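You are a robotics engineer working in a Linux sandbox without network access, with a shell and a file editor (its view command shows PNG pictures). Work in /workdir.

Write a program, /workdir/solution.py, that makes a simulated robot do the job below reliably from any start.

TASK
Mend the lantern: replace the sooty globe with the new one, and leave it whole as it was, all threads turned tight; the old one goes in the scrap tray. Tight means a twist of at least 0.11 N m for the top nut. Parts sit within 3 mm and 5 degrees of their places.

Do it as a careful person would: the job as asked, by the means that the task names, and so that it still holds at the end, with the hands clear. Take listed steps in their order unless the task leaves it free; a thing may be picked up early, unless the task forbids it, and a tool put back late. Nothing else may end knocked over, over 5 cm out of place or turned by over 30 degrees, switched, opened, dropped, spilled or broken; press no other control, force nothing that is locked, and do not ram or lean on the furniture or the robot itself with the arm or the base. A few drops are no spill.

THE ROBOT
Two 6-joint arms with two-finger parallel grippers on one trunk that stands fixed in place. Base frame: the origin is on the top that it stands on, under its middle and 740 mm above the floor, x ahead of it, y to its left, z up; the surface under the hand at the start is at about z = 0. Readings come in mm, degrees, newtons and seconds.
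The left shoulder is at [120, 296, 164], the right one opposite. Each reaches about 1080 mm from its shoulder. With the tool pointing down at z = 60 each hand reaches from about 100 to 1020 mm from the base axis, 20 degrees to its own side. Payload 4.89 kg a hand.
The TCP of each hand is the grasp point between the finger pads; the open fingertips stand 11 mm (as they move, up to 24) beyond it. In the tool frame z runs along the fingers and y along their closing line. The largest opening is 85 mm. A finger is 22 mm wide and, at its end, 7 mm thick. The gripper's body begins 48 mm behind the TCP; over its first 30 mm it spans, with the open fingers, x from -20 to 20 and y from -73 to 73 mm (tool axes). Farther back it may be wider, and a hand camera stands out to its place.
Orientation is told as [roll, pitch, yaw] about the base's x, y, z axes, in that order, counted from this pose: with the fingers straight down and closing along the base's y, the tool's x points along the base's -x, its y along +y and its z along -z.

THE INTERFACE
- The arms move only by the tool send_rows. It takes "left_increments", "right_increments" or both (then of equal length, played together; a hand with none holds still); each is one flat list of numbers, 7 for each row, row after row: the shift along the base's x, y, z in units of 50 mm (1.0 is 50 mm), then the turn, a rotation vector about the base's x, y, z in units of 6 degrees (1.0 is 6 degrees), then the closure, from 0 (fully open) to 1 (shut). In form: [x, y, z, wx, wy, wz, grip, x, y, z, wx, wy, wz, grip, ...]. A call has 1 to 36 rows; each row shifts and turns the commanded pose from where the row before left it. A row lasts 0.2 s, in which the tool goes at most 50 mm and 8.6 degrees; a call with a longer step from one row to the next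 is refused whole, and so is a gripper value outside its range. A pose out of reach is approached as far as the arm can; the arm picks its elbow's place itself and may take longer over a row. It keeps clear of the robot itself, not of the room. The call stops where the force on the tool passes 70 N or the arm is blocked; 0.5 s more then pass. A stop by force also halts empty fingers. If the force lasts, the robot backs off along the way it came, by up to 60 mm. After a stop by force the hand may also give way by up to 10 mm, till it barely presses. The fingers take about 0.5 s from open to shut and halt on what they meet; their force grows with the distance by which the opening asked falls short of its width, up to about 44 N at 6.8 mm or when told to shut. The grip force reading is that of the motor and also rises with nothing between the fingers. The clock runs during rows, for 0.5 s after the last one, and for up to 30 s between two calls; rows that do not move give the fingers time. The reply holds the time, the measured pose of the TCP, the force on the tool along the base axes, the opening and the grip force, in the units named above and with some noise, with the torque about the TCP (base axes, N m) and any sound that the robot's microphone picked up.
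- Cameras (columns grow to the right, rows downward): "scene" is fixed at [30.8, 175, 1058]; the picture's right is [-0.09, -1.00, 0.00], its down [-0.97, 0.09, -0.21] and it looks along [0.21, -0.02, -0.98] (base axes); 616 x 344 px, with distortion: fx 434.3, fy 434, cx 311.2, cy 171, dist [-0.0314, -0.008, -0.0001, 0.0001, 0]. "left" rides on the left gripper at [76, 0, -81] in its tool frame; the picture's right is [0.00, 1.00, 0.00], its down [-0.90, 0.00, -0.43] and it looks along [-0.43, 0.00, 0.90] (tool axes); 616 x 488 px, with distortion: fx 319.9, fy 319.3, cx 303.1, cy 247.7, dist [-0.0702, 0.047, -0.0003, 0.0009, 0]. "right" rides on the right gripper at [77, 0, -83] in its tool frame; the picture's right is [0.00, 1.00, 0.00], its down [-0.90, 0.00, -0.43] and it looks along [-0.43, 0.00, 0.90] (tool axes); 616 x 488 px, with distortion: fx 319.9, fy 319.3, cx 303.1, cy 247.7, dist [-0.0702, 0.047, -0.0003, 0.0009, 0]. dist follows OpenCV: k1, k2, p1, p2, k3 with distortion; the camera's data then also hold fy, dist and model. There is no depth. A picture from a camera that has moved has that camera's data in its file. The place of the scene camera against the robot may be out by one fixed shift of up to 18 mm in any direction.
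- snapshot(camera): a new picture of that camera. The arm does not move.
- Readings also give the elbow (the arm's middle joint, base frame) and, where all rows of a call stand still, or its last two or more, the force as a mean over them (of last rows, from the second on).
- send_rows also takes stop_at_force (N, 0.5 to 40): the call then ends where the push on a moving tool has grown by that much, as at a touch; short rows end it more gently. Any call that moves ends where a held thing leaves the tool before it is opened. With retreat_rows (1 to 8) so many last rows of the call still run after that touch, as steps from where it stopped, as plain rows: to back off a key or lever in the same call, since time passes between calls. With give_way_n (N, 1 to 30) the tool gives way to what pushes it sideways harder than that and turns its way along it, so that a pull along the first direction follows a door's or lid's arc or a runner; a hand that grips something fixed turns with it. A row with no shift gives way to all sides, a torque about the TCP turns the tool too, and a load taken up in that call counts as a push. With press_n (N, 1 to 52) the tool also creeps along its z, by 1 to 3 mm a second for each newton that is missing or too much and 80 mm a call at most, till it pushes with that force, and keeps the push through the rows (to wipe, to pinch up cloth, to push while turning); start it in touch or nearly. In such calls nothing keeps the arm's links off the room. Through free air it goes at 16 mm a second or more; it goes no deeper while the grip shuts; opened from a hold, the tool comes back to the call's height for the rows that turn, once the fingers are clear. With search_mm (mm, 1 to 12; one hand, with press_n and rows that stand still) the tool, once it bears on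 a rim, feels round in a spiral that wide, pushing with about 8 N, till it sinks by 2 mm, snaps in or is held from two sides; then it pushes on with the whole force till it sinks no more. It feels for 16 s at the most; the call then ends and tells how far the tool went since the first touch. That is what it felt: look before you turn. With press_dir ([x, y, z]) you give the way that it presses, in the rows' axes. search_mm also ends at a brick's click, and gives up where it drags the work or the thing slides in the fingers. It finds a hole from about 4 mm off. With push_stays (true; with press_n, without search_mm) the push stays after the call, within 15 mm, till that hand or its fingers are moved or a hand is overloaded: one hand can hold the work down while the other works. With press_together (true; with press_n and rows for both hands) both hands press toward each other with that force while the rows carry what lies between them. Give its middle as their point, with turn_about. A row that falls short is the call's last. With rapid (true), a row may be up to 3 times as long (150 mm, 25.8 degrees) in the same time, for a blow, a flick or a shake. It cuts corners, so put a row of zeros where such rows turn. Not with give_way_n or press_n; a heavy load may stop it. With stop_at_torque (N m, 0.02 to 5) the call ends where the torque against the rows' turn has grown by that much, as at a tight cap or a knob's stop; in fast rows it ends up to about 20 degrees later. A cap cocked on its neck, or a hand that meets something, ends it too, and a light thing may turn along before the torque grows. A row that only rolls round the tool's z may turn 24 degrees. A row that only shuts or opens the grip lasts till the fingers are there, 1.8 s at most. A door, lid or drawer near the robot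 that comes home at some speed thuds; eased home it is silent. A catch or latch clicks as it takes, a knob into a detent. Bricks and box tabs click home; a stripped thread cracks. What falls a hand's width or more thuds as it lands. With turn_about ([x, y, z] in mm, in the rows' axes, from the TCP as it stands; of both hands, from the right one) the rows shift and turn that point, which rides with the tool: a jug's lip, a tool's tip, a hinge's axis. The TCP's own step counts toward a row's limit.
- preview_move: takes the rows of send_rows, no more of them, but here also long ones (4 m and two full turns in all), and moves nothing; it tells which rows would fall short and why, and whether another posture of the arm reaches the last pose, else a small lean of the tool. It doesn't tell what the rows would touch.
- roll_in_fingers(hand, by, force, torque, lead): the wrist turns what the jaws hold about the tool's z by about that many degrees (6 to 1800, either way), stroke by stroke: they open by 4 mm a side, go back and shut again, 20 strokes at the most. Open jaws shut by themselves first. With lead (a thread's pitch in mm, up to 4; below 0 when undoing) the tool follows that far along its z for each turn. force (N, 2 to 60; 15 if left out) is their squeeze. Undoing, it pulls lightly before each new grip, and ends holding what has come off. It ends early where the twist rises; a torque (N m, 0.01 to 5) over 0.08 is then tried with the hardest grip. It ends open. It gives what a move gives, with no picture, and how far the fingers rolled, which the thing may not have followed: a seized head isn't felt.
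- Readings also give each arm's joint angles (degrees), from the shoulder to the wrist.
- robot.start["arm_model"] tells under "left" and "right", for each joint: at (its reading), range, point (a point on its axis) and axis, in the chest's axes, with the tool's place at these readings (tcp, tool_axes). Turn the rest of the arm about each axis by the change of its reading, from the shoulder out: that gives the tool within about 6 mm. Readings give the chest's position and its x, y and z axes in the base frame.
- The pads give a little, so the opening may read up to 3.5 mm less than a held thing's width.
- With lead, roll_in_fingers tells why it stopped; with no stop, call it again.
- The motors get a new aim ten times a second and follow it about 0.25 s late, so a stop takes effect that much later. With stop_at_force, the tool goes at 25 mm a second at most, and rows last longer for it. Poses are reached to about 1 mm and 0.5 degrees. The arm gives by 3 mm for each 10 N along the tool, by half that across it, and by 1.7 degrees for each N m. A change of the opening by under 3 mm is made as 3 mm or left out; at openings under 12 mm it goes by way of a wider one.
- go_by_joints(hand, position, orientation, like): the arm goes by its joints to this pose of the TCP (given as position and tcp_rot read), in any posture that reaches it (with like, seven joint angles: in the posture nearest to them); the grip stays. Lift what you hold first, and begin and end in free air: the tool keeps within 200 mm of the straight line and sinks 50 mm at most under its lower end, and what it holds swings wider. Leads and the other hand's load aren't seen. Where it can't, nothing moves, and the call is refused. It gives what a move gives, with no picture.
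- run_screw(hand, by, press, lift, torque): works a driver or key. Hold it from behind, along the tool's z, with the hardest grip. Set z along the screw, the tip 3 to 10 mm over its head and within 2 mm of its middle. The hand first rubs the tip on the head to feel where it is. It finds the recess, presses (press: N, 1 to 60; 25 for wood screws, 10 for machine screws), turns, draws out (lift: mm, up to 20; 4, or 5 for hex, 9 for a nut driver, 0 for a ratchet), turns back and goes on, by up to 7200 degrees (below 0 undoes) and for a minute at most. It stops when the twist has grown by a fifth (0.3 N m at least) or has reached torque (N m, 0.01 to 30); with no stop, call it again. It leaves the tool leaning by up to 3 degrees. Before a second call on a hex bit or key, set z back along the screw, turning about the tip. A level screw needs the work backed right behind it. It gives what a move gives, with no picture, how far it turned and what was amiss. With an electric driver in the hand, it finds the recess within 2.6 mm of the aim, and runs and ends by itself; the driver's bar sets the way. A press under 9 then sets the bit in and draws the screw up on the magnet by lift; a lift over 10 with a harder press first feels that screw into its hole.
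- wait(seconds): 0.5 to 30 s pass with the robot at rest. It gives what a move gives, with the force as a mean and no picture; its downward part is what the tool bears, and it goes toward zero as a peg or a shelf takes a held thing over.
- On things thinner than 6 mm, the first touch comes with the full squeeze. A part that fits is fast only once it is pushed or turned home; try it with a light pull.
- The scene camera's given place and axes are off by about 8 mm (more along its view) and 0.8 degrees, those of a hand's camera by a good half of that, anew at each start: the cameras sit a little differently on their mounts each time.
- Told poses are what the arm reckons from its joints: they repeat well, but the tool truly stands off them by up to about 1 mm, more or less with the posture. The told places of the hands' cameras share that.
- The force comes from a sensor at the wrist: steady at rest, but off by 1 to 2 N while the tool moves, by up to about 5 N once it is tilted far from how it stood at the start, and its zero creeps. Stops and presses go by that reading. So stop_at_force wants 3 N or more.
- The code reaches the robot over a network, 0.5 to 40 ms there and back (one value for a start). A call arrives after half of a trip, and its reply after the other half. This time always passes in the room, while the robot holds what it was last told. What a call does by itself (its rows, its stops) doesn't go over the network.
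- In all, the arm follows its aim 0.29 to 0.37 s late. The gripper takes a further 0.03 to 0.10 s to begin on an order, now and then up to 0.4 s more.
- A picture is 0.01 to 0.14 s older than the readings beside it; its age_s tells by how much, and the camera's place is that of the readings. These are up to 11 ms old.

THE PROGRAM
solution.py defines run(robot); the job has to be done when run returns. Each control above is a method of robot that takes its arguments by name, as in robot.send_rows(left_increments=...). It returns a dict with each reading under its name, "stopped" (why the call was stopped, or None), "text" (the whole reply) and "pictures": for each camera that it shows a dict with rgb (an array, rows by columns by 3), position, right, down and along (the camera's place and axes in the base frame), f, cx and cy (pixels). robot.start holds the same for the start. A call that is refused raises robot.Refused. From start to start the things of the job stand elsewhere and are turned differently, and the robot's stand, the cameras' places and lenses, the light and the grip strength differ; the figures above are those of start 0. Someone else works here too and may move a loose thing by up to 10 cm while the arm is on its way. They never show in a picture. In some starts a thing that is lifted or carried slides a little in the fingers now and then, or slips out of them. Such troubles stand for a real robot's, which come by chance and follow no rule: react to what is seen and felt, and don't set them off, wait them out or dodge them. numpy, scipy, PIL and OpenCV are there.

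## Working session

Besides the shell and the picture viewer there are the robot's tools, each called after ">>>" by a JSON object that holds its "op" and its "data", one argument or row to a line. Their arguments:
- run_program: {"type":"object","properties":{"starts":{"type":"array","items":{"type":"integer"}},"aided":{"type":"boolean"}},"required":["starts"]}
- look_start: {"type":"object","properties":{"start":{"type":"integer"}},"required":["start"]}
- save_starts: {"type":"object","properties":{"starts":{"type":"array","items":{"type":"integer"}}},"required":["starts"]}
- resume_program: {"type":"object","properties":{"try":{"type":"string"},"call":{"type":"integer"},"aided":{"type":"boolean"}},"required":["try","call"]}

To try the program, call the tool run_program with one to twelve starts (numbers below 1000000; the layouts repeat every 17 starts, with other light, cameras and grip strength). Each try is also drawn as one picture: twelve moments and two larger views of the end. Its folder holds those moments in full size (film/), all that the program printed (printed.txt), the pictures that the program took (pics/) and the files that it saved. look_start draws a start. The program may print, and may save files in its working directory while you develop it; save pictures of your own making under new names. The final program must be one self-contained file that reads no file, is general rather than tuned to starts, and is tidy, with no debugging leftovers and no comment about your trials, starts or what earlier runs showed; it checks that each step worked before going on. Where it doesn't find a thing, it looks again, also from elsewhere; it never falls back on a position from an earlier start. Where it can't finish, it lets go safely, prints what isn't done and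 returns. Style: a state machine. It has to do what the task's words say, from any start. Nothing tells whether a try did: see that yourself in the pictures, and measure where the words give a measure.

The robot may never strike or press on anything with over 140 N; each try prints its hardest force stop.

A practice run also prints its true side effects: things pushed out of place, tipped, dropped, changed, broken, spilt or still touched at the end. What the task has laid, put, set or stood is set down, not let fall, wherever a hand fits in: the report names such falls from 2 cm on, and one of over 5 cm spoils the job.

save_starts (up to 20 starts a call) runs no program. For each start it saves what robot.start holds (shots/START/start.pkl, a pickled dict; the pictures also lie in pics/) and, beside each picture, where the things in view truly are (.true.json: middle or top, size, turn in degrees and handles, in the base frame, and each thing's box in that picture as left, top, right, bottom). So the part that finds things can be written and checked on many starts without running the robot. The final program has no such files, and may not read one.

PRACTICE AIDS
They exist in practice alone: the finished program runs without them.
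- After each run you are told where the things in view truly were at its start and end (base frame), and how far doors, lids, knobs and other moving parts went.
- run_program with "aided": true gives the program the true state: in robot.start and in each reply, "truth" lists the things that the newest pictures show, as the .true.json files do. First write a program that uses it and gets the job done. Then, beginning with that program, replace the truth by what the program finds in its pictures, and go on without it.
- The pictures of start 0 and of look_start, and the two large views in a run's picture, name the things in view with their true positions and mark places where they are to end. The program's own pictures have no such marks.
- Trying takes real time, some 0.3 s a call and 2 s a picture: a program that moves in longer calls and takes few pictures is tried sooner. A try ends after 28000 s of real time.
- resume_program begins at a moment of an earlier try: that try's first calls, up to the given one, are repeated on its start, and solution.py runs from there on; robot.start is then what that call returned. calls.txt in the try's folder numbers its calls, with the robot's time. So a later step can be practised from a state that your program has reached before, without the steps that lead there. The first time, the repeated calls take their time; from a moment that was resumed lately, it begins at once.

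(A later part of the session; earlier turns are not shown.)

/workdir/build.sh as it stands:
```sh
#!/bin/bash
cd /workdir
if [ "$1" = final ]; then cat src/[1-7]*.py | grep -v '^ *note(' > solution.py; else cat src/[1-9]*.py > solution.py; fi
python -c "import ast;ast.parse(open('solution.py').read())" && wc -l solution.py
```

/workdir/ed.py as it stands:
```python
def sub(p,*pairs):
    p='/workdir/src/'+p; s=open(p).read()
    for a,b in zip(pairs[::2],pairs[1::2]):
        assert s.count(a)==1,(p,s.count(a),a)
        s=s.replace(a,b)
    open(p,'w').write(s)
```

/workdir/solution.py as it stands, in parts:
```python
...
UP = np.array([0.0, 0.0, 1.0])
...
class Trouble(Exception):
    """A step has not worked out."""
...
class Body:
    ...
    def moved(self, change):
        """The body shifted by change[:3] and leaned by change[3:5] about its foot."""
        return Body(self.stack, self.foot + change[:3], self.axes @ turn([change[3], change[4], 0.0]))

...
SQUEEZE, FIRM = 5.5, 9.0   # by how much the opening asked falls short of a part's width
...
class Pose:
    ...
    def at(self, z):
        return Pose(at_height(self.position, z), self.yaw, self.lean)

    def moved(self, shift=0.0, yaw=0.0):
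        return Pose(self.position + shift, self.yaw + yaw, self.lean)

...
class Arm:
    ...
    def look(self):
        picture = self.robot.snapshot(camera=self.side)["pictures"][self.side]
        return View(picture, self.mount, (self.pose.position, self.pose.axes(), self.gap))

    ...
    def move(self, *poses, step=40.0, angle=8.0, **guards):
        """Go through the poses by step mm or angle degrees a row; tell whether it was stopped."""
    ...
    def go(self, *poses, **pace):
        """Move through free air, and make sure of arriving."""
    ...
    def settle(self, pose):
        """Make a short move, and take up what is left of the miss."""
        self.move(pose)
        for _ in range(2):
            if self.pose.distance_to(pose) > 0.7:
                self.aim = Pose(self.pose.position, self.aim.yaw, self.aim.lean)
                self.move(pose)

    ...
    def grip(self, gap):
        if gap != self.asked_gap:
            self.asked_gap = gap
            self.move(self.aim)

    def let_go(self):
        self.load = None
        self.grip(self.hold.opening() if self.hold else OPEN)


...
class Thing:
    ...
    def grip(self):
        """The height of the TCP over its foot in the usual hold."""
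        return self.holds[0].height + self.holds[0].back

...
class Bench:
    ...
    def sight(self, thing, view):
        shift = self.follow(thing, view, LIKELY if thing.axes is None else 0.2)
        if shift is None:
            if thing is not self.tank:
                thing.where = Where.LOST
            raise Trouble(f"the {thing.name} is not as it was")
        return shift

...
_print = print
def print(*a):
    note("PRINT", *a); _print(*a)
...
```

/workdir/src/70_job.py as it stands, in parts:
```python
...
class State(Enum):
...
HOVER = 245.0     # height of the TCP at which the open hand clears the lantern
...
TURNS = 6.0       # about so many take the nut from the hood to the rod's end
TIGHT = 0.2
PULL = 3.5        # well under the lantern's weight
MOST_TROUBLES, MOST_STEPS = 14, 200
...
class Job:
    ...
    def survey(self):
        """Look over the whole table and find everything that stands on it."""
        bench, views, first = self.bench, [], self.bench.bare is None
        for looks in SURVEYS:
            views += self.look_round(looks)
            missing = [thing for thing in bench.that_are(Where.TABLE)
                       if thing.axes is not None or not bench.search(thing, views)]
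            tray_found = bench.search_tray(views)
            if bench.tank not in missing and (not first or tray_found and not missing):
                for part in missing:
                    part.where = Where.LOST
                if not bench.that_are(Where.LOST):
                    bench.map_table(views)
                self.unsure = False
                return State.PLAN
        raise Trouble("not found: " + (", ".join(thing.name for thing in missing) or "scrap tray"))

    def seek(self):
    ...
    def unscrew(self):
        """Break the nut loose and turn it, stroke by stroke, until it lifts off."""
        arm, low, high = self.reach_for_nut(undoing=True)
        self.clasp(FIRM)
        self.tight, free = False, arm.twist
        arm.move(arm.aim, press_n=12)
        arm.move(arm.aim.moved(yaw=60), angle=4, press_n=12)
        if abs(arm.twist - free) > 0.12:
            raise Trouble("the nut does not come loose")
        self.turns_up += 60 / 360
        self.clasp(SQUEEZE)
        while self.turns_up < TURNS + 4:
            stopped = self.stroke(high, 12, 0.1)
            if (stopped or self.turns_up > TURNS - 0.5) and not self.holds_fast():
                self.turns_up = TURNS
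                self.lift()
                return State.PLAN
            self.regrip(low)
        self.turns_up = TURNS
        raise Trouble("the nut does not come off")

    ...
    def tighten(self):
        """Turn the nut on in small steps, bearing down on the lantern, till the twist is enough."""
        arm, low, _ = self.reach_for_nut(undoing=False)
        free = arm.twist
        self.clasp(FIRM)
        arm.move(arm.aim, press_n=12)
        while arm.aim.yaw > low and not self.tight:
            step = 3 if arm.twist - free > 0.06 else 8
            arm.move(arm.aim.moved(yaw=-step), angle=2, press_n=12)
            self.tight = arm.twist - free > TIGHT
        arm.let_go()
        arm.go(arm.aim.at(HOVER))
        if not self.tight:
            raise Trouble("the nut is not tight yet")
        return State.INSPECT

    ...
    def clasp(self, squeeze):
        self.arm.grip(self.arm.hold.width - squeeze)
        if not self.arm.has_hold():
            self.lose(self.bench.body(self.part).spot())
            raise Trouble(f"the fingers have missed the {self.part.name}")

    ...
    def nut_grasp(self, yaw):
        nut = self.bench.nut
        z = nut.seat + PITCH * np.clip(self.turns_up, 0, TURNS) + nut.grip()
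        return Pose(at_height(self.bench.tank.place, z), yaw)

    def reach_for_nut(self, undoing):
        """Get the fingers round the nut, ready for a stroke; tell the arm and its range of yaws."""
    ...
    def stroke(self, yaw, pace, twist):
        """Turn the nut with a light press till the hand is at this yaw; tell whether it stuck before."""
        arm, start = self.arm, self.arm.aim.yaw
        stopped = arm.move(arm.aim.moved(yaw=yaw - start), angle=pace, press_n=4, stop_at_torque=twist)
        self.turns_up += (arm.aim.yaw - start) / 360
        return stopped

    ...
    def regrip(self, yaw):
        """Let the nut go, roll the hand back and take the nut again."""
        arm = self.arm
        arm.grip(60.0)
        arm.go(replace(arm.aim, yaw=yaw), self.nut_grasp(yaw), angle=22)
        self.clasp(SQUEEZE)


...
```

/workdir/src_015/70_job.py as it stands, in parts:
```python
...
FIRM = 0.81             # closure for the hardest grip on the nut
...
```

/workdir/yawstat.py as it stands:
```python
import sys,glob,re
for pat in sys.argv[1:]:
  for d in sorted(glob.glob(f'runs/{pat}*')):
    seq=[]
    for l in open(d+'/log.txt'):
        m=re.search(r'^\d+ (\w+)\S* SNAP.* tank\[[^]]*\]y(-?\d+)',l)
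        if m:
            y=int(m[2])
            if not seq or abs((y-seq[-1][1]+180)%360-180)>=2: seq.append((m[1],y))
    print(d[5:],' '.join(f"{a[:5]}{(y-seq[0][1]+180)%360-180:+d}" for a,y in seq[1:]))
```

>>> {"op": "run_program", "data": {
  "starts": [51,35,77,49,52,59],
  "aided": true
}}

```text
start 51: the program ran to its end; ended at 91 s after 90 calls; force stops 0; side effects: none; picture: runs/036_start51/film.png
truly, at the start (base frame, mm): lantern tank middle [203.0, 116.0, 97.0], turned -94.0 degrees; new globe middle [294.0, -84.0, 35.0], turned -116.0 degrees; lantern hood middle [203.0, 116.0, 165.0], turned -94.0 degrees; top nut middle [203.0, 116.0, 194.0], turned -94.0 degrees; sooty globe middle [203.0, 116.0, 119.0], turned -94.0 degrees; scrap tray top [280.0, 450.0, 4.0], turned -90.0 degrees; lantern leaflet middle [562.0, 295.0, 133.0], turned -74.0 degrees
truly, at the end (base frame, mm): lantern tank middle [202.0, 117.0, 97.0], turned -114.0 degrees; new globe middle [294.0, -84.0, 35.0], turned -116.0 degrees; lantern hood middle [202.0, 117.0, 165.0], turned -114.0 degrees; top nut middle [202.0, 117.0, 194.0], turned -114.0 degrees; lantern leaflet middle [562.0, 295.0, 133.0], turned -74.0 degrees
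grip 41.9 42.3 24.7
4/0:-21 8/0:-18 12/0:-13 16/0:-10 20/0:-7 24/0:-4 28/0:-2 32/0:-2 z 211.0 off 1.4 [-0.2 -3.2  2.8]
28/0:1 24/0:3 21/0:6 17/0:9 15/0:2 13/0:2 11/-1:10 7/-1:18 4/-1:17 1/-1:17 -1/-1:33 0/-5:35 0/-9:37 0/-13:19 0/-16:34 0/-20:33 z 210.9 off 0.5 [-0.4  0.2 -0.1]
91 calls 209 s

start 35: the program ran to its end; ended at 95 s after 90 calls; force stops 0; side effects: none; picture: runs/036_start35/film.png
truly, at the start (base frame, mm): lantern tank middle [205.0, 12.0, 97.0], turned -112.0 degrees; new globe middle [341.0, -254.0, 35.0], turned -153.0 degrees; lantern hood middle [205.0, 12.0, 165.0], turned -112.0 degrees; top nut middle [205.0, 12.0, 194.0], turned -112.0 degrees; scrap tray top [230.0, 300.0, 4.0], turned -90.0 degrees; lantern leaflet middle [582.0, 356.0, 133.0], turned -91.0 degrees
truly, at the end (base frame, mm): lantern tank middle [206.0, 13.0, 97.0], turned -124.0 degrees; new globe middle [341.0, -254.0, 35.0], turned -153.0 degrees; lantern hood middle [206.0, 13.0, 165.0], turned -124.0 degrees; top nut middle [206.0, 13.0, 194.0], turned -124.0 degrees; scrap tray top [230.0, 300.0, 4.0], turned -90.0 degrees; scrap tray middle [230.0, 300.0, 13.0], turned -90.0 degrees
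grip 35.9 35.8 25.1
0/0:-15 0/0:-7 0/0:-3 0/2:-8 1/4:-20 5/4:-17 9/4:-16 13/4:-13 z 210.6 off 0.4 [ 0.  -0.1  2.9]
10/4:15 6/4:20 2/4:22 -1/4:33 0/3:47 0/3:37 0/3:28 0/3:23 0/3:15 0/3:3 0/3:19 -1/3:38 0/-1:30 0/-5:36 0/-8:31 0/-12:35 z 209.8 off 0.4 [ 0.6  0.2 -0.1]
91 calls 242 s

start 77: the program ran to its end; ended at 98 s after 91 calls; force stops 0; side effects: none; picture: runs/036_start77/film.png
truly, at the start (base frame, mm): lantern tank middle [230.0, 111.0, 97.0], turned -146.0 degrees; new globe middle [103.0, 162.0, 35.0], turned 62.0 degrees; lantern hood middle [230.0, 111.0, 165.0], turned -146.0 degrees; top nut middle [230.0, 111.0, 194.0], turned -146.0 degrees; scrap tray top [445.0, 403.0, 4.0], turned -135.0 degrees
truly, at the end (base frame, mm): lantern tank middle [230.0, 112.0, 97.0], turned -148.0 degrees; new globe middle [103.0, 162.0, 35.0], turned 62.0 degrees; lantern hood middle [230.0, 112.0, 165.0], turned -148.0 degrees; top nut middle [230.0, 112.0, 194.0], turned -148.0 degrees; scrap tray middle [445.0, 403.0, 13.0], turned -135.0 degrees
grip 19.9 19.8 24.5
3/0:-20 7/0:-16 11/0:-13 15/0:-10 19/0:-7 23/0:-5 27/0:-1 31/0:-2 z 211.5 off 1.6 [2.5 1.4 3.1]
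28/0:2 24/0:5 20/0:7 16/0:8 13/0:10 10/0:15 7/0:17 3/0:21 0/0:21 0/-2:25 0/-2:20 0/-2:16 0/-2:10 0/-2:10 0/-2:6 0/-2:4 z 211.2 off 3.2 [-2.8 -1.7  0.9]
92 calls 243 s

start 49: the program ran to its end; ended at 90 s after 91 calls; force stops 0; side effects: none; picture: runs/036_start49/film.png
truly, at the start (base frame, mm): lantern tank middle [193.0, 47.0, 97.0], turned -146.0 degrees; new globe middle [73.0, -87.0, 35.0], turned 46.0 degrees; lantern hood middle [193.0, 47.0, 165.0], turned -146.0 degrees; top nut middle [193.0, 47.0, 194.0], turned -146.0 degrees; sooty globe middle [193.0, 47.0, 119.0], turned -146.0 degrees; scrap tray top [304.0, 262.0, 4.0], turned -135.0 degrees; lantern leaflet middle [547.0, 22.0, 133.0], turned -152.0 degrees
truly, at the end (base frame, mm): lantern tank middle [194.0, 50.0, 97.0], turned -150.0 degrees; new globe middle [73.0, -87.0, 35.0], turned 46.0 degrees; lantern hood middle [194.0, 50.0, 165.0], turned -150.0 degrees; top nut middle [194.0, 50.0, 194.0], turned -150.0 degrees; sooty globe middle [194.0, 50.0, 119.0], turned -150.0 degrees; scrap tray top [304.0, 262.0, 4.0], turned -135.0 degrees; scrap tray middle [304.0, 262.0, 13.0], turned -135.0 degrees; lantern leaflet middle [547.0, 22.0, 133.0], turned -152.0 degrees
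grip 22.3 22.4 25.2
0/0:-4 0/0:-4 0/0:-19 4/0:-18 7/0:-18 12/0:-13 16/0:-11 20/0:-6 z 210.7 off 1.8 [0.  0.3 3.3]
17/0:9 14/0:10 10/0:13 7/0:16 3/0:6 0/0:20 0/-1:26 0/-1:15 -1/-2:13 -1/-2:12 -1/-2:8 -1/-2:2 -1/-2:2 0/-3:7 -1/-3:24 0/-4:19 z 210.2 off 3.6 [-0.9 -0.3  0.1]
92 calls 233 s

start 52: the program ran to its end; ended at 95 s after 91 calls; force stops 0; side effects: none; picture: runs/036_start52/film.png
truly, at the start (base frame, mm): lantern tank middle [205.0, 12.0, 97.0], turned -112.0 degrees; new globe middle [341.0, -254.0, 35.0], turned -153.0 degrees; lantern hood middle [205.0, 12.0, 165.0], turned -112.0 degrees; top nut middle [205.0, 12.0, 194.0], turned -112.0 degrees; sooty globe middle [205.0, 12.0, 119.0], turned -112.0 degrees; scrap tray top [230.0, 300.0, 4.0], turned -90.0 degrees; lantern leaflet middle [582.0, 356.0, 133.0], turned -91.0 degrees
truly, at the end (base frame, mm): lantern tank middle [206.0, 15.0, 97.0], turned -118.0 degrees; new globe middle [341.0, -254.0, 35.0], turned -153.0 degrees; lantern hood middle [206.0, 15.0, 165.0], turned -118.0 degrees; top nut middle [206.0, 15.0, 194.0], turned -118.0 degrees; sooty globe middle [206.0, 15.0, 119.0], turned -118.0 degrees; scrap tray top [230.0, 300.0, 4.0], turned -90.0 degrees; scrap tray middle [230.0, 300.0, 13.0], turned -90.0 degrees
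grip 23.4 24.0 25.1
0/0:-10 0/0:-4 0/0:2 0/0:-13 2/0:-20 6/0:-18 10/0:-16 14/0:-12 z 210.2 off 2.1 [-0.1  1.6  3.5]
11/0:12 8/0:15 6/-1:13 4/-3:4 2/-4:14 0/-4:30 0/-4:22 0/-4:19 0/-4:13 0/-4:9 0/-4:6 -1/-4:5 0/-6:5 0/-6:26 0/-6:23 0/-6:19 z 209.9 off 3.6 [-0.4 -0.7  0.8]
92 calls 243 s

start 59: the program ran to its end; ended at 93 s after 92 calls; force stops 0; side effects: none; picture: runs/036_start59/film.png
truly, at the start (base frame, mm): lantern tank middle [216.0, 108.0, 97.0], turned -68.0 degrees; new globe middle [99.0, -43.0, 35.0], turned 29.0 degrees; lantern hood middle [216.0, 108.0, 165.0], turned -68.0 degrees; top nut middle [216.0, 108.0, 194.0], turned -68.0 degrees; scrap tray top [375.0, 332.0, 4.0], turned -135.0 degrees; lantern leaflet middle [572.0, 24.0, 133.0], turned -148.0 degrees; scrap tray middle [375.0, 332.0, 13.0], turned -135.0 degrees
truly, at the end (base frame, mm): lantern tank middle [213.0, 109.0, 97.0], turned -73.0 degrees; new globe middle [99.0, -43.0, 35.0], turned 29.0 degrees; lantern hood middle [213.0, 109.0, 165.0], turned -73.0 degrees; top nut middle [213.0, 109.0, 194.0], turned -73.0 degrees; scrap tray top [375.0, 332.0, 4.0], turned -135.0 degrees; scrap tray middle [375.0, 332.0, 13.0], turned -135.0 degrees; lantern leaflet middle [572.0, 24.0, 133.0], turned -148.0 degrees
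grip 18.4 18.9 25.2
0/2:-6 0/3:-5 0/3:-5 0/3:-4 0/3:-5 0/4:-19 4/4:-18 8/4:-18 z 210.2 off 1.3 [0.1 0.8 3.4]
6/4:19 3/4:18 0/4:27 0/4:25 0/4:18 0/4:15 0/3:10 0/3:7 0/3:2 0/2:8 0/0:16 0/-3:6 0/-4:29 0/-4:18 0/-4:17 0/-5:15 z 209.8 off 3.8 [-0.8 -0.6  0.8]
93 calls 226 s
```

```bash
cd /workdir && python - <<'E'
from ed import sub
sub('70_job.py',
'''        arm.move(arm.aim, press_n=12)
        arm.move(arm.aim.moved(yaw=60), angle=4, press_n=12)
        if abs(arm.twist - free) > 0.12:
            raise Trouble("the nut does not come loose")
        self.turns_up += 60 / 360
        self.clasp(SQUEEZE)
        while self.turns_up < TURNS + 4:
            stopped = self.stroke(high, 12, 0.1)
''','''        arm.move(arm.aim.moved(yaw=80), angle=4, press_n=2)
        if abs(arm.twist - free) > 0.12:
            raise Trouble("the nut does not come loose")
        self.turns_up += 80 / 360
        while self.turns_up < TURNS + 4:
            self.regrip(low)
            stopped = self.stroke(high, 12, 0.1)
''',
'''                return State.PLAN
            self.regrip(low)
''','''                return State.PLAN
''',
'''        """Turn the nut on in small steps, bearing down on the lantern, till the twist is enough."""
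        arm, low, _ = self.reach_for_nut(undoing=False)
        free = arm.twist
        self.clasp(FIRM)
        arm.move(arm.aim, press_n=12)
        while arm.aim.yaw > low and not self.tight:
            step = 3 if arm.twist - free > 0.06 else 8
            arm.move(arm.aim.moved(yaw=-step), angle=2, press_n=12)
            self.tight = arm.twist - free > TIGHT
''','''        """Turn the nut on in small steps till the twist is enough, with the fingertips clear of the hood."""
        arm, low, _ = self.reach_for_nut(undoing=False)
        free_twist, free_push = arm.twist, arm.force[2]
        self.clasp(FIRM)
        while arm.aim.yaw > low and not self.tight:
            rubbing = arm.force[2] - free_push > 2
            arm.move(arm.aim.moved(0.5 * rubbing * UP, yaw=-4), angle=2)
            self.tight = arm.twist - free_twist > TIGHT and arm.force[2] - free_push < 2
''',
'TIGHT = 0.2\n','TIGHT = 0.19      # with a good margin over the 0.11 that is asked for\n',
'''        """Let the nut go, roll the hand back and take the nut again."""
        arm = self.arm
        arm.grip(60.0)
        arm.go(replace(arm.aim, yaw=yaw), self.nut_grasp(yaw), angle=22)
''','''        """Let the nut go, roll the hand back, see where the lantern now stands and take the nut again."""
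        arm = self.arm
        arm.grip(60.0)
        arm.go(replace(arm.aim, yaw=yaw), self.nut_grasp(yaw), angle=22)
        self.bench.sight(self.bench.tank, arm.look())
        arm.settle(self.nut_grasp(yaw))
''')
E
cat > exp_check.py <<'E'


class Checked(Job):
    """After the job: how far the nut still goes to its hard stop (under 14 degrees is tight)."""
    def truth(self):
        r = self.robot.snapshot(camera=self.arm.side)
        g = lambda n: [t for t in r["truth"] if n in t["name"]][0]
        return g("nut")["yaw"] - g("tank")["yaw"]
    def inspect(self):
        r = super().inspect()
        arm, low, high = self.reach_for_nut(undoing=False)
        a = self.truth(); self.clasp(FIRM); top = 0
        for i in range(10):
            arm.move(arm.aim.moved(yaw=-4), angle=2); top = max(top, arm.twist)
            if top > 0.3: break
        _print("LEFT", (a - self.truth() + 180) % 360 - 180, "peak", top, "grip", arm.squeeze)
        arm.let_go(); arm.go(arm.aim.at(HOVER))
        return r
Job = Checked
E
./build.sh && cat exp_check.py >> solution.py
python - <<'E'
import glob
for s in (67,71,74):
    print(s, open(f'/workdir/runs/031_start{s}/printed.txt').read().strip().replace('\n',' | '))
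    print(' '.join(f.split('/')[-1][:3]+f.split('/')[-1][4] for f in sorted(glob.glob(f'/workdir/runs/031_start{s}/pics/*.png'))))
E
```

```text
1822 solution.py
67 seat: the new globe does not sit as it should | The lantern is mended.
000l 000r 000s 004r 009l 013l 018r 027l 032l 034l 037l 039l 043l 100l 103l 109l 115l 117l 120l 127l 130l 136l 142l 144l 148l 153l 158l 163l 180r 184r 186r 188r 193r 195r 198r 203r 208r 214r 219r 223l 226l 230r 237l 241l 243l 245l 250l 253l 257l 261l 266l 272l 278l 281l 284l 290l 294l 301l 306l 313l 315l 319l 323l 327l 343l 346l 387l 390l 412l 414l 415l 421l
71 park: the part has slipped out of the left hand | take: the hood does not come free | The lantern is mended.
000l 000r 000s 005r 010l 013l 018r 027l 032l 034l 037l 039l 043l 099l 108r 112l 116l 120r 127l 131l 133l 136l 141l 143l 147l 160r 164l 167l 172r 177l 180l 183l 189l 193l 198l 205l 207l 211l 217l 224l 229l 235l 237l 241l 247l 251l 259l 265l 267l 270l 274l 279l 285l 291l 294l 297l 303l 307l 323l 326l 365l 368l 391l 393l 394l 400l
74 take: the part has slipped out of the left hand | take: the sooty globe is not as it was | take: the left hand falls short | The lantern is mended.
000l 000r 000s 004r 009l 013l 018r 027l 032l 034l 037l 039l 043l 098l 103l 108l 114l 116l 119l 124l 128l 134l 141l 143l 146l 157r 162l 165l 169r 176l 180l 182l 184l 191l 195r 199l 202l 207r 213l 218l 220l 222l 228l 230l 234l 238l 242l 248l 254l 256l 265r 269l 272l 276r 292r 296r 298r 300r 304r 307r 310r 315r 319r 326r 333l 335l 338l 343l 349l 355l 361l 364l 367l 371l 376l 391l 394l 433l 436l 454l 456l 457l 463l
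```

>>> {"op": "run_program", "data": {
  "starts": [77,49,52,59,48,44,35,51],
  "aided": true
}}

```text
start 77: the program ran to its end; ended at 573 s after 355 calls; force stops 0; side effects: none; picture: runs/037_start77/film.png
truly, at the start (base frame, mm): lantern tank middle [230.0, 111.0, 97.0], turned -146.0 degrees; new globe middle [103.0, 162.0, 35.0], turned 62.0 degrees; lantern hood middle [230.0, 111.0, 165.0], turned -146.0 degrees; top nut middle [230.0, 111.0, 194.0], turned -146.0 degrees; scrap tray top [445.0, 403.0, 4.0], turned -135.0 degrees
truly, at the end (base frame, mm): lantern tank middle [240.0, 110.0, 97.0], turned -161.0 degrees; lantern hood middle [240.0, 110.0, 164.0], turned -156.0 degrees; top nut middle [240.0, 110.0, 194.0], turned -166.0 degrees; scrap tray middle [445.0, 403.0, 13.0], turned -135.0 degrees
The lantern is mended.
LEFT 2.0 peak 0.24 grip 20.7
356 calls 950 s

start 49: the program ran to its end; ended at 593 s after 378 calls; force stops 0; side effects: none; picture: runs/037_start49/film.png
truly, at the start (base frame, mm): lantern tank middle [193.0, 47.0, 97.0], turned -146.0 degrees; new globe middle [73.0, -87.0, 35.0], turned 46.0 degrees; lantern hood middle [193.0, 47.0, 165.0], turned -146.0 degrees; top nut middle [193.0, 47.0, 194.0], turned -146.0 degrees; sooty globe middle [193.0, 47.0, 119.0], turned -146.0 degrees; scrap tray top [304.0, 262.0, 4.0], turned -135.0 degrees; lantern leaflet middle [547.0, 22.0, 133.0], turned -152.0 degrees
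truly, at the end (base frame, mm): lantern tank middle [199.0, 40.0, 97.0], turned -158.0 degrees; new globe middle [200.0, 40.0, 119.0], turned 23.0 degrees; lantern hood middle [199.0, 40.0, 164.0], turned -158.0 degrees; top nut middle [199.0, 40.0, 194.0], turned 173.0 degrees; sooty globe middle [306.0, 262.0, 39.0], turned -97.0 degrees; scrap tray top [304.0, 262.0, 4.0], turned -135.0 degrees; scrap tray middle [304.0, 262.0, 13.0], turned -135.0 degrees; lantern leaflet middle [547.0, 22.0, 133.0], turned -152.0 degrees
The lantern is mended.
LEFT 1.0 peak 0.28 grip 25.6
379 calls 998 s

start 52: the program ran to its end; ended at 788 s after 486 calls; force stops 0; side effects: none; picture: runs/037_start52/film.png
truly, at the start (base frame, mm): lantern tank middle [205.0, 12.0, 97.0], turned -112.0 degrees; new globe middle [341.0, -254.0, 35.0], turned -153.0 degrees; lantern hood middle [205.0, 12.0, 165.0], turned -112.0 degrees; top nut middle [205.0, 12.0, 194.0], turned -112.0 degrees; sooty globe middle [205.0, 12.0, 119.0], turned -112.0 degrees; scrap tray top [230.0, 300.0, 4.0], turned -90.0 degrees; lantern leaflet middle [582.0, 356.0, 133.0], turned -91.0 degrees
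truly, at the end (base frame, mm): lantern tank middle [216.0, 7.0, 97.0], turned -107.0 degrees; new globe middle [216.0, 7.0, 119.0], turned -152.0 degrees; lantern hood middle [216.0, 6.0, 164.0], turned -133.0 degrees; top nut middle [216.0, 7.0, 194.0], turned 89.0 degrees; sooty globe middle [228.0, 301.0, 39.0], turned -80.0 degrees; scrap tray top [230.0, 300.0, 4.0], turned -90.0 degrees; scrap tray middle [230.0, 300.0, 13.0], turned -90.0 degrees
take: there is no room round the top nut any more
thread: the nut does not catch the thread
The lantern is mended.
LEFT 1.0 peak 0.25 grip 24.8
487 calls 1286 s

start 59: the program ran to its end; ended at 618 s after 396 calls; force stops 0; side effects: none; picture: runs/037_start59/film.png
truly, at the start (base frame, mm): lantern tank middle [216.0, 108.0, 97.0], turned -68.0 degrees; new globe middle [99.0, -43.0, 35.0], turned 29.0 degrees; lantern hood middle [216.0, 108.0, 165.0], turned -68.0 degrees; top nut middle [216.0, 108.0, 194.0], turned -68.0 degrees; scrap tray top [375.0, 332.0, 4.0], turned -135.0 degrees; lantern leaflet middle [572.0, 24.0, 133.0], turned -148.0 degrees; scrap tray middle [375.0, 332.0, 13.0], turned -135.0 degrees
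truly, at the end (base frame, mm): lantern tank middle [217.0, 94.0, 97.0], turned -90.0 degrees; lantern hood middle [217.0, 94.0, 164.0], turned -84.0 degrees; top nut middle [217.0, 94.0, 194.0], turned 120.0 degrees; sooty globe middle [376.0, 330.0, 39.0], turned -37.0 degrees; scrap tray top [375.0, 332.0, 4.0], turned -135.0 degrees; scrap tray middle [375.0, 332.0, 13.0], turned -135.0 degrees; lantern leaflet middle [572.0, 24.0, 133.0], turned -148.0 degrees
The lantern is mended.
LEFT 1.0 peak 0.23 grip 22.5
397 calls 1117 s

start 48: the program ran to its end; ended at 854 s after 597 calls; force stops 0; side effects: lantern nut on the floor; picture: runs/037_start48/film.png
truly, at the start (base frame, mm): lantern tank middle [207.0, 47.0, 97.0], turned -109.0 degrees; new globe middle [295.0, -127.0, 35.0], turned 3.0 degrees; lantern hood middle [207.0, 47.0, 165.0], turned -109.0 degrees; top nut middle [207.0, 47.0, 194.0], turned -109.0 degrees; scrap tray top [280.0, 350.0, 4.0], turned -90.0 degrees; lantern leaflet middle [562.0, 404.0, 133.0], turned -91.0 degrees
truly, at the end (base frame, mm): lantern tank middle [204.0, 48.0, 97.0], turned -100.0 degrees; new globe middle [295.0, -127.0, 35.0], turned 3.0 degrees; lantern hood middle [204.0, 48.0, 165.0], turned -100.0 degrees; scrap tray top [280.0, 350.0, 4.0], turned -90.0 degrees; lantern leaflet middle [562.0, 404.0, 133.0], turned -91.0 degrees; scrap tray middle [280.0, 350.0, 13.0], turned -90.0 degrees
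unscrew: the part has slipped out of the left hand
seek: the top nut is nowhere to be seen
seek: the top nut is nowhere to be seen
seek: the top nut is nowhere to be seen
seek: the top nut is nowhere to be seen
seek: the top nut is nowhere to be seen
seek: the top nut is nowhere to be seen
Not done: the sooty globe is not in its place; the new globe is not in its place; the top nut is not in its place; the top nut is not known to be tight.
598 calls 1119 s

start 44: the program ran to its end; ended at 635 s after 403 calls; force stops 0; side effects: none; picture: runs/037_start44/film.png
truly, at the start (base frame, mm): lantern tank middle [131.0, -15.0, 97.0], turned -95.0 degrees; new globe middle [199.0, -178.0, 35.0], turned -23.0 degrees; lantern hood middle [131.0, -15.0, 165.0], turned -95.0 degrees; top nut middle [131.0, -15.0, 194.0], turned -95.0 degrees; sooty globe middle [131.0, -15.0, 119.0], turned -95.0 degrees; scrap tray top [191.0, 146.0, 4.0], turned 7.0 degrees
truly, at the end (base frame, mm): lantern tank middle [127.0, -23.0, 97.0], turned -91.0 degrees; new globe middle [127.0, -24.0, 119.0], turned -93.0 degrees; lantern hood middle [127.0, -24.0, 164.0], turned -95.0 degrees; top nut middle [127.0, -23.0, 194.0], turned 55.0 degrees; sooty globe middle [187.0, 143.0, 39.0], turned -38.0 degrees; scrap tray middle [191.0, 146.0, 13.0], turned 7.0 degrees
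The lantern is mended.
LEFT 3.0 peak 0.29 grip 23.1
404 calls 1090 s

start 35: the program ran to its end; ended at 625 s after 399 calls; force stops 0; side effects: none; picture: runs/037_start35/film.png
truly, at the start (base frame, mm): lantern tank middle [205.0, 12.0, 97.0], turned -112.0 degrees; new globe middle [341.0, -254.0, 35.0], turned -153.0 degrees; lantern hood middle [205.0, 12.0, 165.0], turned -112.0 degrees; top nut middle [205.0, 12.0, 194.0], turned -112.0 degrees; scrap tray top [230.0, 300.0, 4.0], turned -90.0 degrees; lantern leaflet middle [582.0, 356.0, 133.0], turned -91.0 degrees
truly, at the end (base frame, mm): lantern tank middle [211.0, 15.0, 97.0], turned -115.0 degrees; lantern hood middle [211.0, 15.0, 164.0], turned -122.0 degrees; top nut middle [211.0, 15.0, 194.0], turned -125.0 degrees; sooty globe middle [228.0, 302.0, 39.0], turned -104.0 degrees; scrap tray top [230.0, 300.0, 4.0], turned -90.0 degrees; scrap tray middle [230.0, 300.0, 13.0], turned -90.0 degrees
take: the left hand falls short
The lantern is mended.
LEFT 2.0 peak 0.37 grip 41.9
400 calls 1039 s

start 51: the program ran to its end; ended at 547 s after 348 calls; force stops 0; side effects: none; picture: runs/037_start51/film.png
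truly, at the start (base frame, mm): lantern tank middle [203.0, 116.0, 97.0], turned -94.0 degrees; new globe middle [294.0, -84.0, 35.0], turned -116.0 degrees; lantern hood middle [203.0, 116.0, 165.0], turned -94.0 degrees; top nut middle [203.0, 116.0, 194.0], turned -94.0 degrees; sooty globe middle [203.0, 116.0, 119.0], turned -94.0 degrees; scrap tray top [280.0, 450.0, 4.0], turned -90.0 degrees; lantern leaflet middle [562.0, 295.0, 133.0], turned -74.0 degrees
truly, at the end (base frame, mm): lantern tank middle [206.0, 121.0, 97.0], turned -87.0 degrees; lantern hood middle [206.0, 120.0, 164.0], turned -114.0 degrees; top nut middle [206.0, 121.0, 194.0], turned -107.0 degrees; sooty globe middle [277.0, 450.0, 39.0], turned -56.0 degrees; scrap tray top [280.0, 450.0, 4.0], turned -90.0 degrees; scrap tray middle [280.0, 450.0, 13.0], turned -90.0 degrees; lantern leaflet middle [562.0, 295.0, 133.0], turned -74.0 degrees
The lantern is mended.
LEFT 7.0 peak 0.33 grip 42.0
349 calls 931 s
```

```bash
cd /workdir && cat > mm.py <<'E'
import sys,glob
from PIL import Image, ImageDraw
ims=[]
for a in sys.argv[1:]:
    run,ns=a.split(':')
    for n in ns.split(','):
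        p=[f for f in glob.glob(f'runs/{run}/pics/{int(n):03d}_*.png')][0]
        im=Image.open(p).convert('RGB').resize((400,317)); ImageDraw.Draw(im).text((4,4),f'{run[-2:]} {n}',fill='yellow'); ims.append(im)
M=Image.new('RGB',(1600,317*((len(ims)+3)//4)))
for i,im in enumerate(ims): M.paste(im,(400*(i%4),317*(i//4)))
M.save('pics/m.png')
E
python mm.py 031_start67:219,223,226,237,250,261,266,272 031_start74:143,146,176,184,195,199,202,220
```

```text
(no output)
```

View /workdir/pics/m.png

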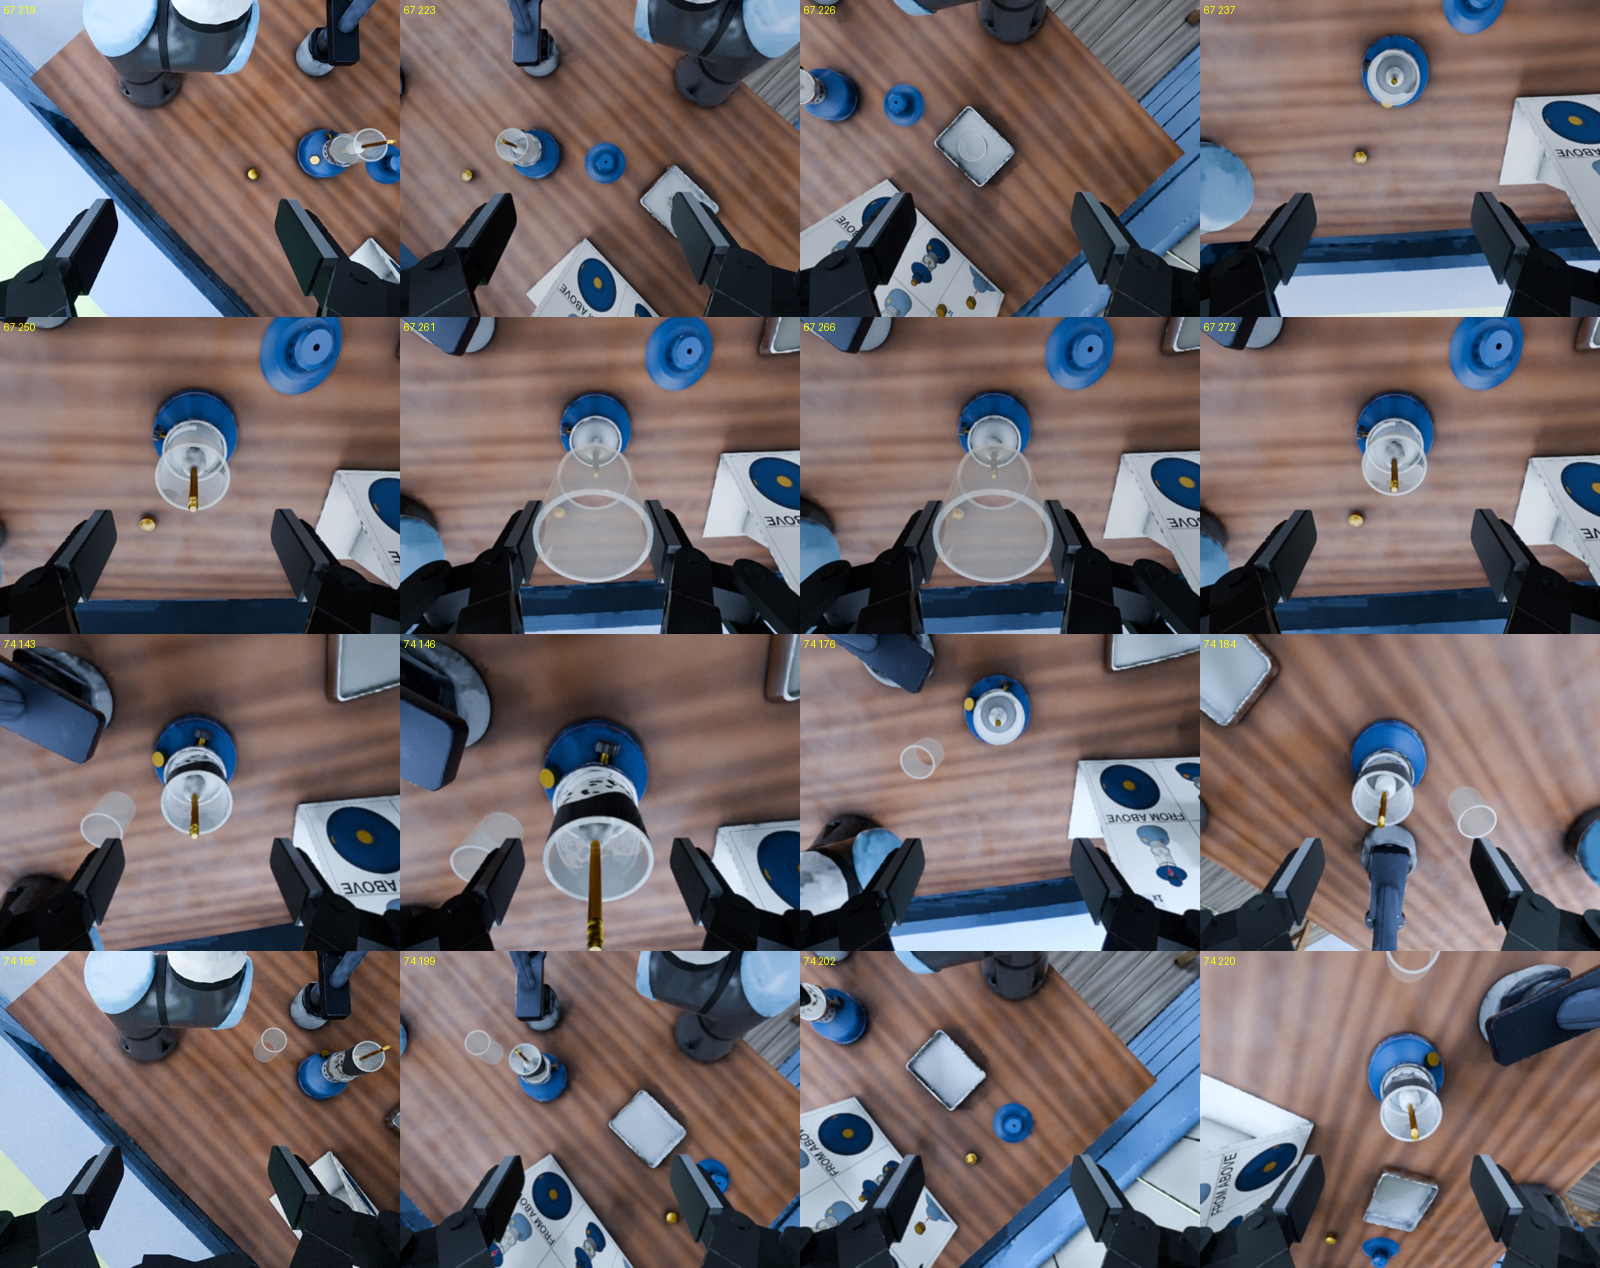

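```bash
cd /workdir && python yawstat.py 037; n=$(grep -B3 "PRINT.*slipped" runs/037_start48/log.txt | grep -E "^[0-9]" | tail -1 | cut -d' ' -f1); python lg.py 037_start48 $((n-10)) $((n+1)) 170; grep "^$n " runs/037_start48/log.txt | cut -c100-420
```

```text
037_start35 unscr+2 inspe-3
037_start44 unscr+4 unscr+6 unscr+8 run_d+6 tight+4
037_start48 unscr+4 unscr+6 unscr+8
037_start49 unscr+3 unscr+5 unscr+7 unscr+9 run_d+3 run_d+1 run_d-3 run_d-6 inspe-12
037_start51 unscr+5 unscr+7
037_start52 unscr+2 unscr+4 unscr+6 unscr+11 run_d+9 run_d+7 run_d+5 tight+8 inspe+5
037_start59 unscr+3 unscr+5 unscr+7 run_d+3 run_d+1 run_d-1 run_d-3 inspe-14 inspe-22
037_start77 unscr+2 run_d+0 run_d-2 run_d-4 inspe-13 inspe-15
95 177.8 unscrew/holds_fast/feel l x16 {saf: 9.900781202322104} [203.1,49.5,216.3] [-0.1,-0.4,100.7] F[-0.3,0.5,-0.4] T-0.01 g25.2/20.2 STOP 12 force on
96 178.8 unscrew/holds_fast l x2 [203.1,49.7,216.3] [-0.1,-0.4,100.7] F[0.0,0.7,-0.8] T0.0 g25.2/20.2
97 180.1 unscrew/regrip/grip l x2 [203.7,48.8,217.3] [-0.1,-0.4,100.7] F[0.0,-1.8,-0.1] T-0.01 g60.4/0.1
98 183.9 unscrew/regrip/go l x16 [203.3,48.8,217.1] [0.1,-0.3,160.6] F[-0.6,-1.1,-1.0] T0.01 g60.4/0.0
99 unscrew..regrip SNAP tank[204,48,97]y-100t0 hood[204,47,165]y-100t0 nut[204,48,200]y-108t0
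 * follow v1 4 58 [201.41 48.61 0. ] d [-1.92 -0.96 0. ] sup 0.58
 * follow v1 4 58 [201.46 48.56 0. ] d [-7.86 2.99 0. ] sup 0.58
 * follow v1 4 58 [201.46 48.56 0. ] d [-7.86 2.99 0. ] sup 0.58
 * follow v1 4 58 [201.39 48.62 0. ] d [ 6.06 -2.94 0. ] sup 0.59
100 185.6 unscrew/regrip/settle l x2 [201.6,47.8,217.1] [0.1,-0.3,160.7] F[0.3,-1.6,0.1] T0.01 g60.4/0.0
101 186.6 unscrew/regrip/settle l x2 [201.2,48.7,217.1] [0.1,-0.3,160.7] F[0.3,-0.7,-0.1] T0.0 g60.4/0.1
102 unscrew../clasp/grip l x2 [201.4,49.4,217.0] [0.1,-0.3,160.7] F[0.6,-0.1,0.2] T0.0 g25.2/19.6
103 195.3 unscrew/stroke l x27 {press_n: 4,sat: 0.1} [201.8,49.5,217.4] [-0.2,-0.4,100.7] F[3.0,2.9,5.4] T0.01 g25.2/20.1
104 199.2 unscrew/holds_fast/feel l x16 {saf: 10.324221567329127} [200.3,49.1,222.8] [-0.1,-0.4,100.5] F[0.1,-0.7,-0.9] T-0.01 g25.2/20.8
105 unscrew../draw_clear/feel l x2 {saf: 4.5} [200.8,48.3,229.4] [-0.1,-0.1,100.5] F[0.8,-0.7,-0.1] T0.0 g21.6/0.0 STOP 2 force on
 * PRINT unscrew: the part has slipped out of the left hand
106 202.5 recover/let_go/grip l x2 [200.9,48.7,227.4] [0.0,-0.1,100.5] F[-0.3,-0.6,-0.1] T-0.01 g85.2/0.2 heard: thud,thud,thud,thud
 -0.1, 100.5] F[0.8, -0.7, -0.1] T0.0 g21.6/0.0 stopped in row 2 (left hand): the force on the tool changed by as much as was asked; the commanded pose now lies on the row's line, as far along as th
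```

```bash
cd /workdir && python lg.py 037_start59 36 100 150 | grep -v "regrip/grip" | cut -c1-135 | head -56
```

```text
36 unscrew..close_in SNAP 
 * follow v1 4 58 [214.22 105.73 0. ] d [-0.02 0.05 0. ] sup 0.77
37 unscrew../close_in/settle l x2 [213.7,105.5,210.7] [-0.1,0.0,168.3] F[0.2,-0.1,0.8] T0.01 g85.3/0.1
38 50.2 unscrew/clasp/grip l x2 [214.1,106.0,210.3] [-0.1,-0.1,168.3] F[0.7,2.4,0.4] T0.02 g25.2/18.9
39 55.3 unscrew l x22 {press_n: 2} [214.1,105.3,210.0] [0.1,-0.1,-111.7] F[3.2,-1.6,0.9] T-0.03 g24.5/21.7
41 58.3 unscrew/regrip/go l x6 [214.2,105.8,210.2] [-0.1,0.0,168.5] F[0.2,0.0,0.5] T-0.02 g59.8/0.0
42 unscrew..regrip SNAP tank[215,107,97]y-65t0 hood[215,106,165]y-65t0 nut[215,107,194]y-8t0 soo[215,106,119]y-65t0
 * follow v1 4 58 [213.79 104.65 0. ] d [-0.43 -1.08 0. ] sup 0.74
43 59.4 unscrew/regrip/settle l x2 [213.8,104.9,210.1] [-0.1,0.0,168.5] F[0.1,-0.1,0.3] T-0.01 g59.5/0.1
44 60.4 unscrew/regrip/settle l x2 [213.8,104.8,211.2] [-0.1,0.0,168.5] F[0.5,-0.1,0.3] T-0.02 g59.5/0.0
45 unscrew../clasp/grip l x2 [214.0,105.1,212.2] [-0.2,0.0,168.5] F[0.2,2.6,0.8] T-0.03 g25.2/22.8
46 68.3 unscrew/stroke l x27 {press_n: 4,sat: 0.1} [213.7,105.2,212.8] [-0.3,-0.3,108.5] F[1.4,3.3,2.5] T-0.01 g25.2/21.5
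48 74.4 unscrew/regrip/go l x16 [213.7,104.3,211.2] [0.1,-0.3,168.3] F[0.2,0.0,-0.1] T0.0 g60.5/0.1
49 unscrew..regrip SNAP tank[215,106,97]y-64t0 hood[215,106,165]y-64t0 nut[215,106,195]y-68t0 soo[215,106,119]y-64t0
 * follow v1 4 58 [213.4 104.58 0. ] d [-0.39 -0.07 0. ] sup 0.71
50 75.5 unscrew/regrip/settle l x2 [213.7,104.3,211.3] [0.1,-0.3,168.4] F[0.3,0.0,-0.3] T0.0 g60.5/0.0
51 76.5 unscrew/regrip/settle l x2 [212.8,104.8,211.2] [0.1,-0.3,168.3] F[0.4,-0.1,0.0] T-0.01 g60.5/0.0
52 77.5 unscrew/regrip/settle l x2 [213.7,104.4,212.1] [0.1,-0.3,168.4] F[0.4,0.3,-0.4] T-0.01 g60.5/0.1
53 unscrew../clasp/grip l x2 [214.0,105.5,212.3] [0.1,-0.3,168.4] F[0.9,2.5,0.4] T-0.01 g25.2/22.0
54 85.4 unscrew/stroke l x27 {press_n: 4,sat: 0.1} [213.9,104.9,212.9] [0.0,-0.3,108.1] F[0.5,3.4,3.3] T-0.03 g25.2/21.9
56 91.3 unscrew/regrip/go l x16 [213.5,104.1,210.6] [0.1,-0.1,168.6] F[0.9,-0.3,0.5] T0.0 g60.5/0.1
57 92.3 unscrew/regrip/go l x2 [213.5,105.2,214.1] [0.1,-0.1,168.6] F[0.3,0.2,-0.1] T-0.02 g60.5/0.1
58 unscrew..regrip SNAP nut[215,106,196]y-128t0
 * follow v1 4 58 [212.85 104.32 0. ] d [-0.56 -0.26 0. ] sup 0.69
59 93.4 unscrew/regrip/settle l x2 [212.3,104.6,214.0] [0.1,-0.1,168.6] F[0.4,-0.2,-0.4] T-0.01 g60.5/0.0
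60 94.5 unscrew/regrip/settle l x2 [213.3,104.5,212.9] [0.1,-0.1,168.6] F[0.5,0.5,-0.3] T0.0 g60.5/0.0
61 unscrew../clasp/grip l x2 [213.4,105.0,213.0] [0.0,-0.1,168.6] F[0.8,3.3,1.0] T0.0 g25.2/22.0
62 102.3 unscrew/stroke l x27 {press_n: 4,sat: 0.1} [213.8,105.2,213.2] [-0.1,-0.2,108.2] F[-0.8,3.7,5.2] T-0.03 g25.2/21.8
64 108.2 unscrew/regrip/go l x16 [212.9,104.3,212.7] [-0.3,0.1,168.7] F[0.3,0.3,0.2] T-0.01 g60.5/0.1
65 unscrew..regrip SNAP tank[214,106,97]y-64t0 hood[214,106,165]y-64t0 nut[214,106,197]y172t0 soo[214,106,119]y-64t0
 * follow v1 4 58 [212.55 104.17 0. ] d [-0.3 -0.16 0. ] sup 0.69
66 109.3 unscrew/regrip/settle l x2 [212.9,104.3,212.7] [-0.3,0.1,168.7] F[0.5,0.5,-0.1] T-0.01 g60.5/0.1
67 110.3 unscrew/regrip/settle l x2 [212.8,104.3,213.7] [-0.3,0.1,168.7] F[0.4,0.4,0.4] T-0.01 g60.5/0.0
68 unscrew../clasp/grip l x2 [213.0,105.2,213.9] [-0.3,0.1,168.7] F[1.3,3.0,0.8] T-0.01 g25.2/21.9
69 118.2 unscrew/stroke l x27 {press_n: 4,sat: 0.1} [213.3,104.9,214.7] [-0.1,-0.1,108.6] F[0.2,3.8,3.9] T-0.03 g25.2/21.6
71 124.1 unscrew/regrip/go l x16 [212.5,104.0,212.9] [-0.3,0.1,168.3] F[0.5,0.1,-0.1] T0.0 g60.5/0.2
72 unscrew..regrip SNAP tank[214,106,97]y-63t0 hood[214,106,165]y-63t0 nut[214,106,197]y112t0 soo[214,106,119]y-63t0
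 * follow v1 4 58 [212.14 103.99 0. ] d [-0.41 -0.18 0. ] sup 0.72
73 125.2 unscrew/regrip/settle l x2 [212.5,104.0,212.9] [-0.3,0.1,168.3] F[0.8,0.2,0.3] T-0.01 g60.5/0.0
74 126.2 unscrew/regrip/settle l x2 [211.9,104.3,214.9] [-0.3,0.1,168.3] F[0.5,0.0,0.0] T-0.03 g60.5/0.0
75 unscrew../clasp/grip l x2 [212.0,104.6,215.0] [-0.4,0.1,168.4] F[0.4,3.3,0.9] T-0.02 g25.2/21.7
76 133.7 unscrew/stroke l x27 {press_n: 4,sat: 0.1} [212.3,104.8,215.9] [-0.3,0.1,108.2] F[0.7,4.0,3.7] T-0.02 g25.2/22.4
78 139.6 unscrew/regrip/go l x16 [212.0,104.6,214.3] [0.0,-0.1,168.2] F[0.3,0.0,0.4] T-0.01 g60.5/0.0
79 unscrew..regrip SNAP tank[213,106,97]y-63t0 hood[213,106,165]y-63t0 nut[213,106,198]y53t0 soo[213,106,119]y-63t0
 * follow v1 4 58 [211.59 103.95 0. ] d [-0.55 -0.04 0. ] sup 0.66
80 140.7 unscrew/regrip/settle l x2 [210.8,103.7,214.2] [0.0,-0.1,168.3] F[0.5,-0.1,0.4] T-0.01 g60.5/0.1
81 141.7 unscrew/regrip/settle l x2 [212.0,104.3,215.3] [0.0,-0.1,168.3] F[0.2,-0.3,0.5] T-0.02 g60.5/0.1
82 unscrew../clasp/grip l x2 [212.0,104.7,215.4] [-0.1,-0.1,168.3] F[0.8,2.5,0.8] T0.0 g25.2/22.1
83 150.4 unscrew/stroke l x27 {press_n: 4,sat: 0.1} [212.3,104.9,216.2] [-0.1,-0.2,108.6] F[0.7,3.8,3.8] T-0.03 g25.2/22.0
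85 156.2 unscrew/regrip/go l x16 [212.3,104.1,214.5] [-0.1,-0.1,168.3] F[0.2,0.3,0.3] T-0.01 g60.5/0.1
86 unscrew..regrip SNAP hood[213,105,165]y-63t0 nut[213,106,199]y-7t0 soo[213,105,119]y-63t0
 * follow v1 4 58 [211.27 103.66 0. ] d [-0.32 -0.29 0. ] sup 0.66
87 157.3 unscrew/regrip/settle l x2 [212.3,104.1,214.5] [-0.1,-0.1,168.4] F[-0.3,0.3,0.4] T-0.01 g60.5/0.0
88 158.4 unscrew/regrip/settle l x2 [210.9,103.6,216.2] [-0.1,-0.1,168.3] F[0.4,0.2,-0.1] T-0.02 g60.5/0.0
89 unscrew../clasp/grip l x2 [211.0,103.9,216.4] [-0.2,-0.1,168.4] F[0.8,2.6,0.8] T-0.01 g25.2/21.8
90 165.8 unscrew/stroke l x27 {press_n: 4,sat: 0.1} [211.2,104.1,217.4] [-0.2,0.1,108.2] F[0.5,4.9,5.6] T-0.03 g25.2/21.9
```

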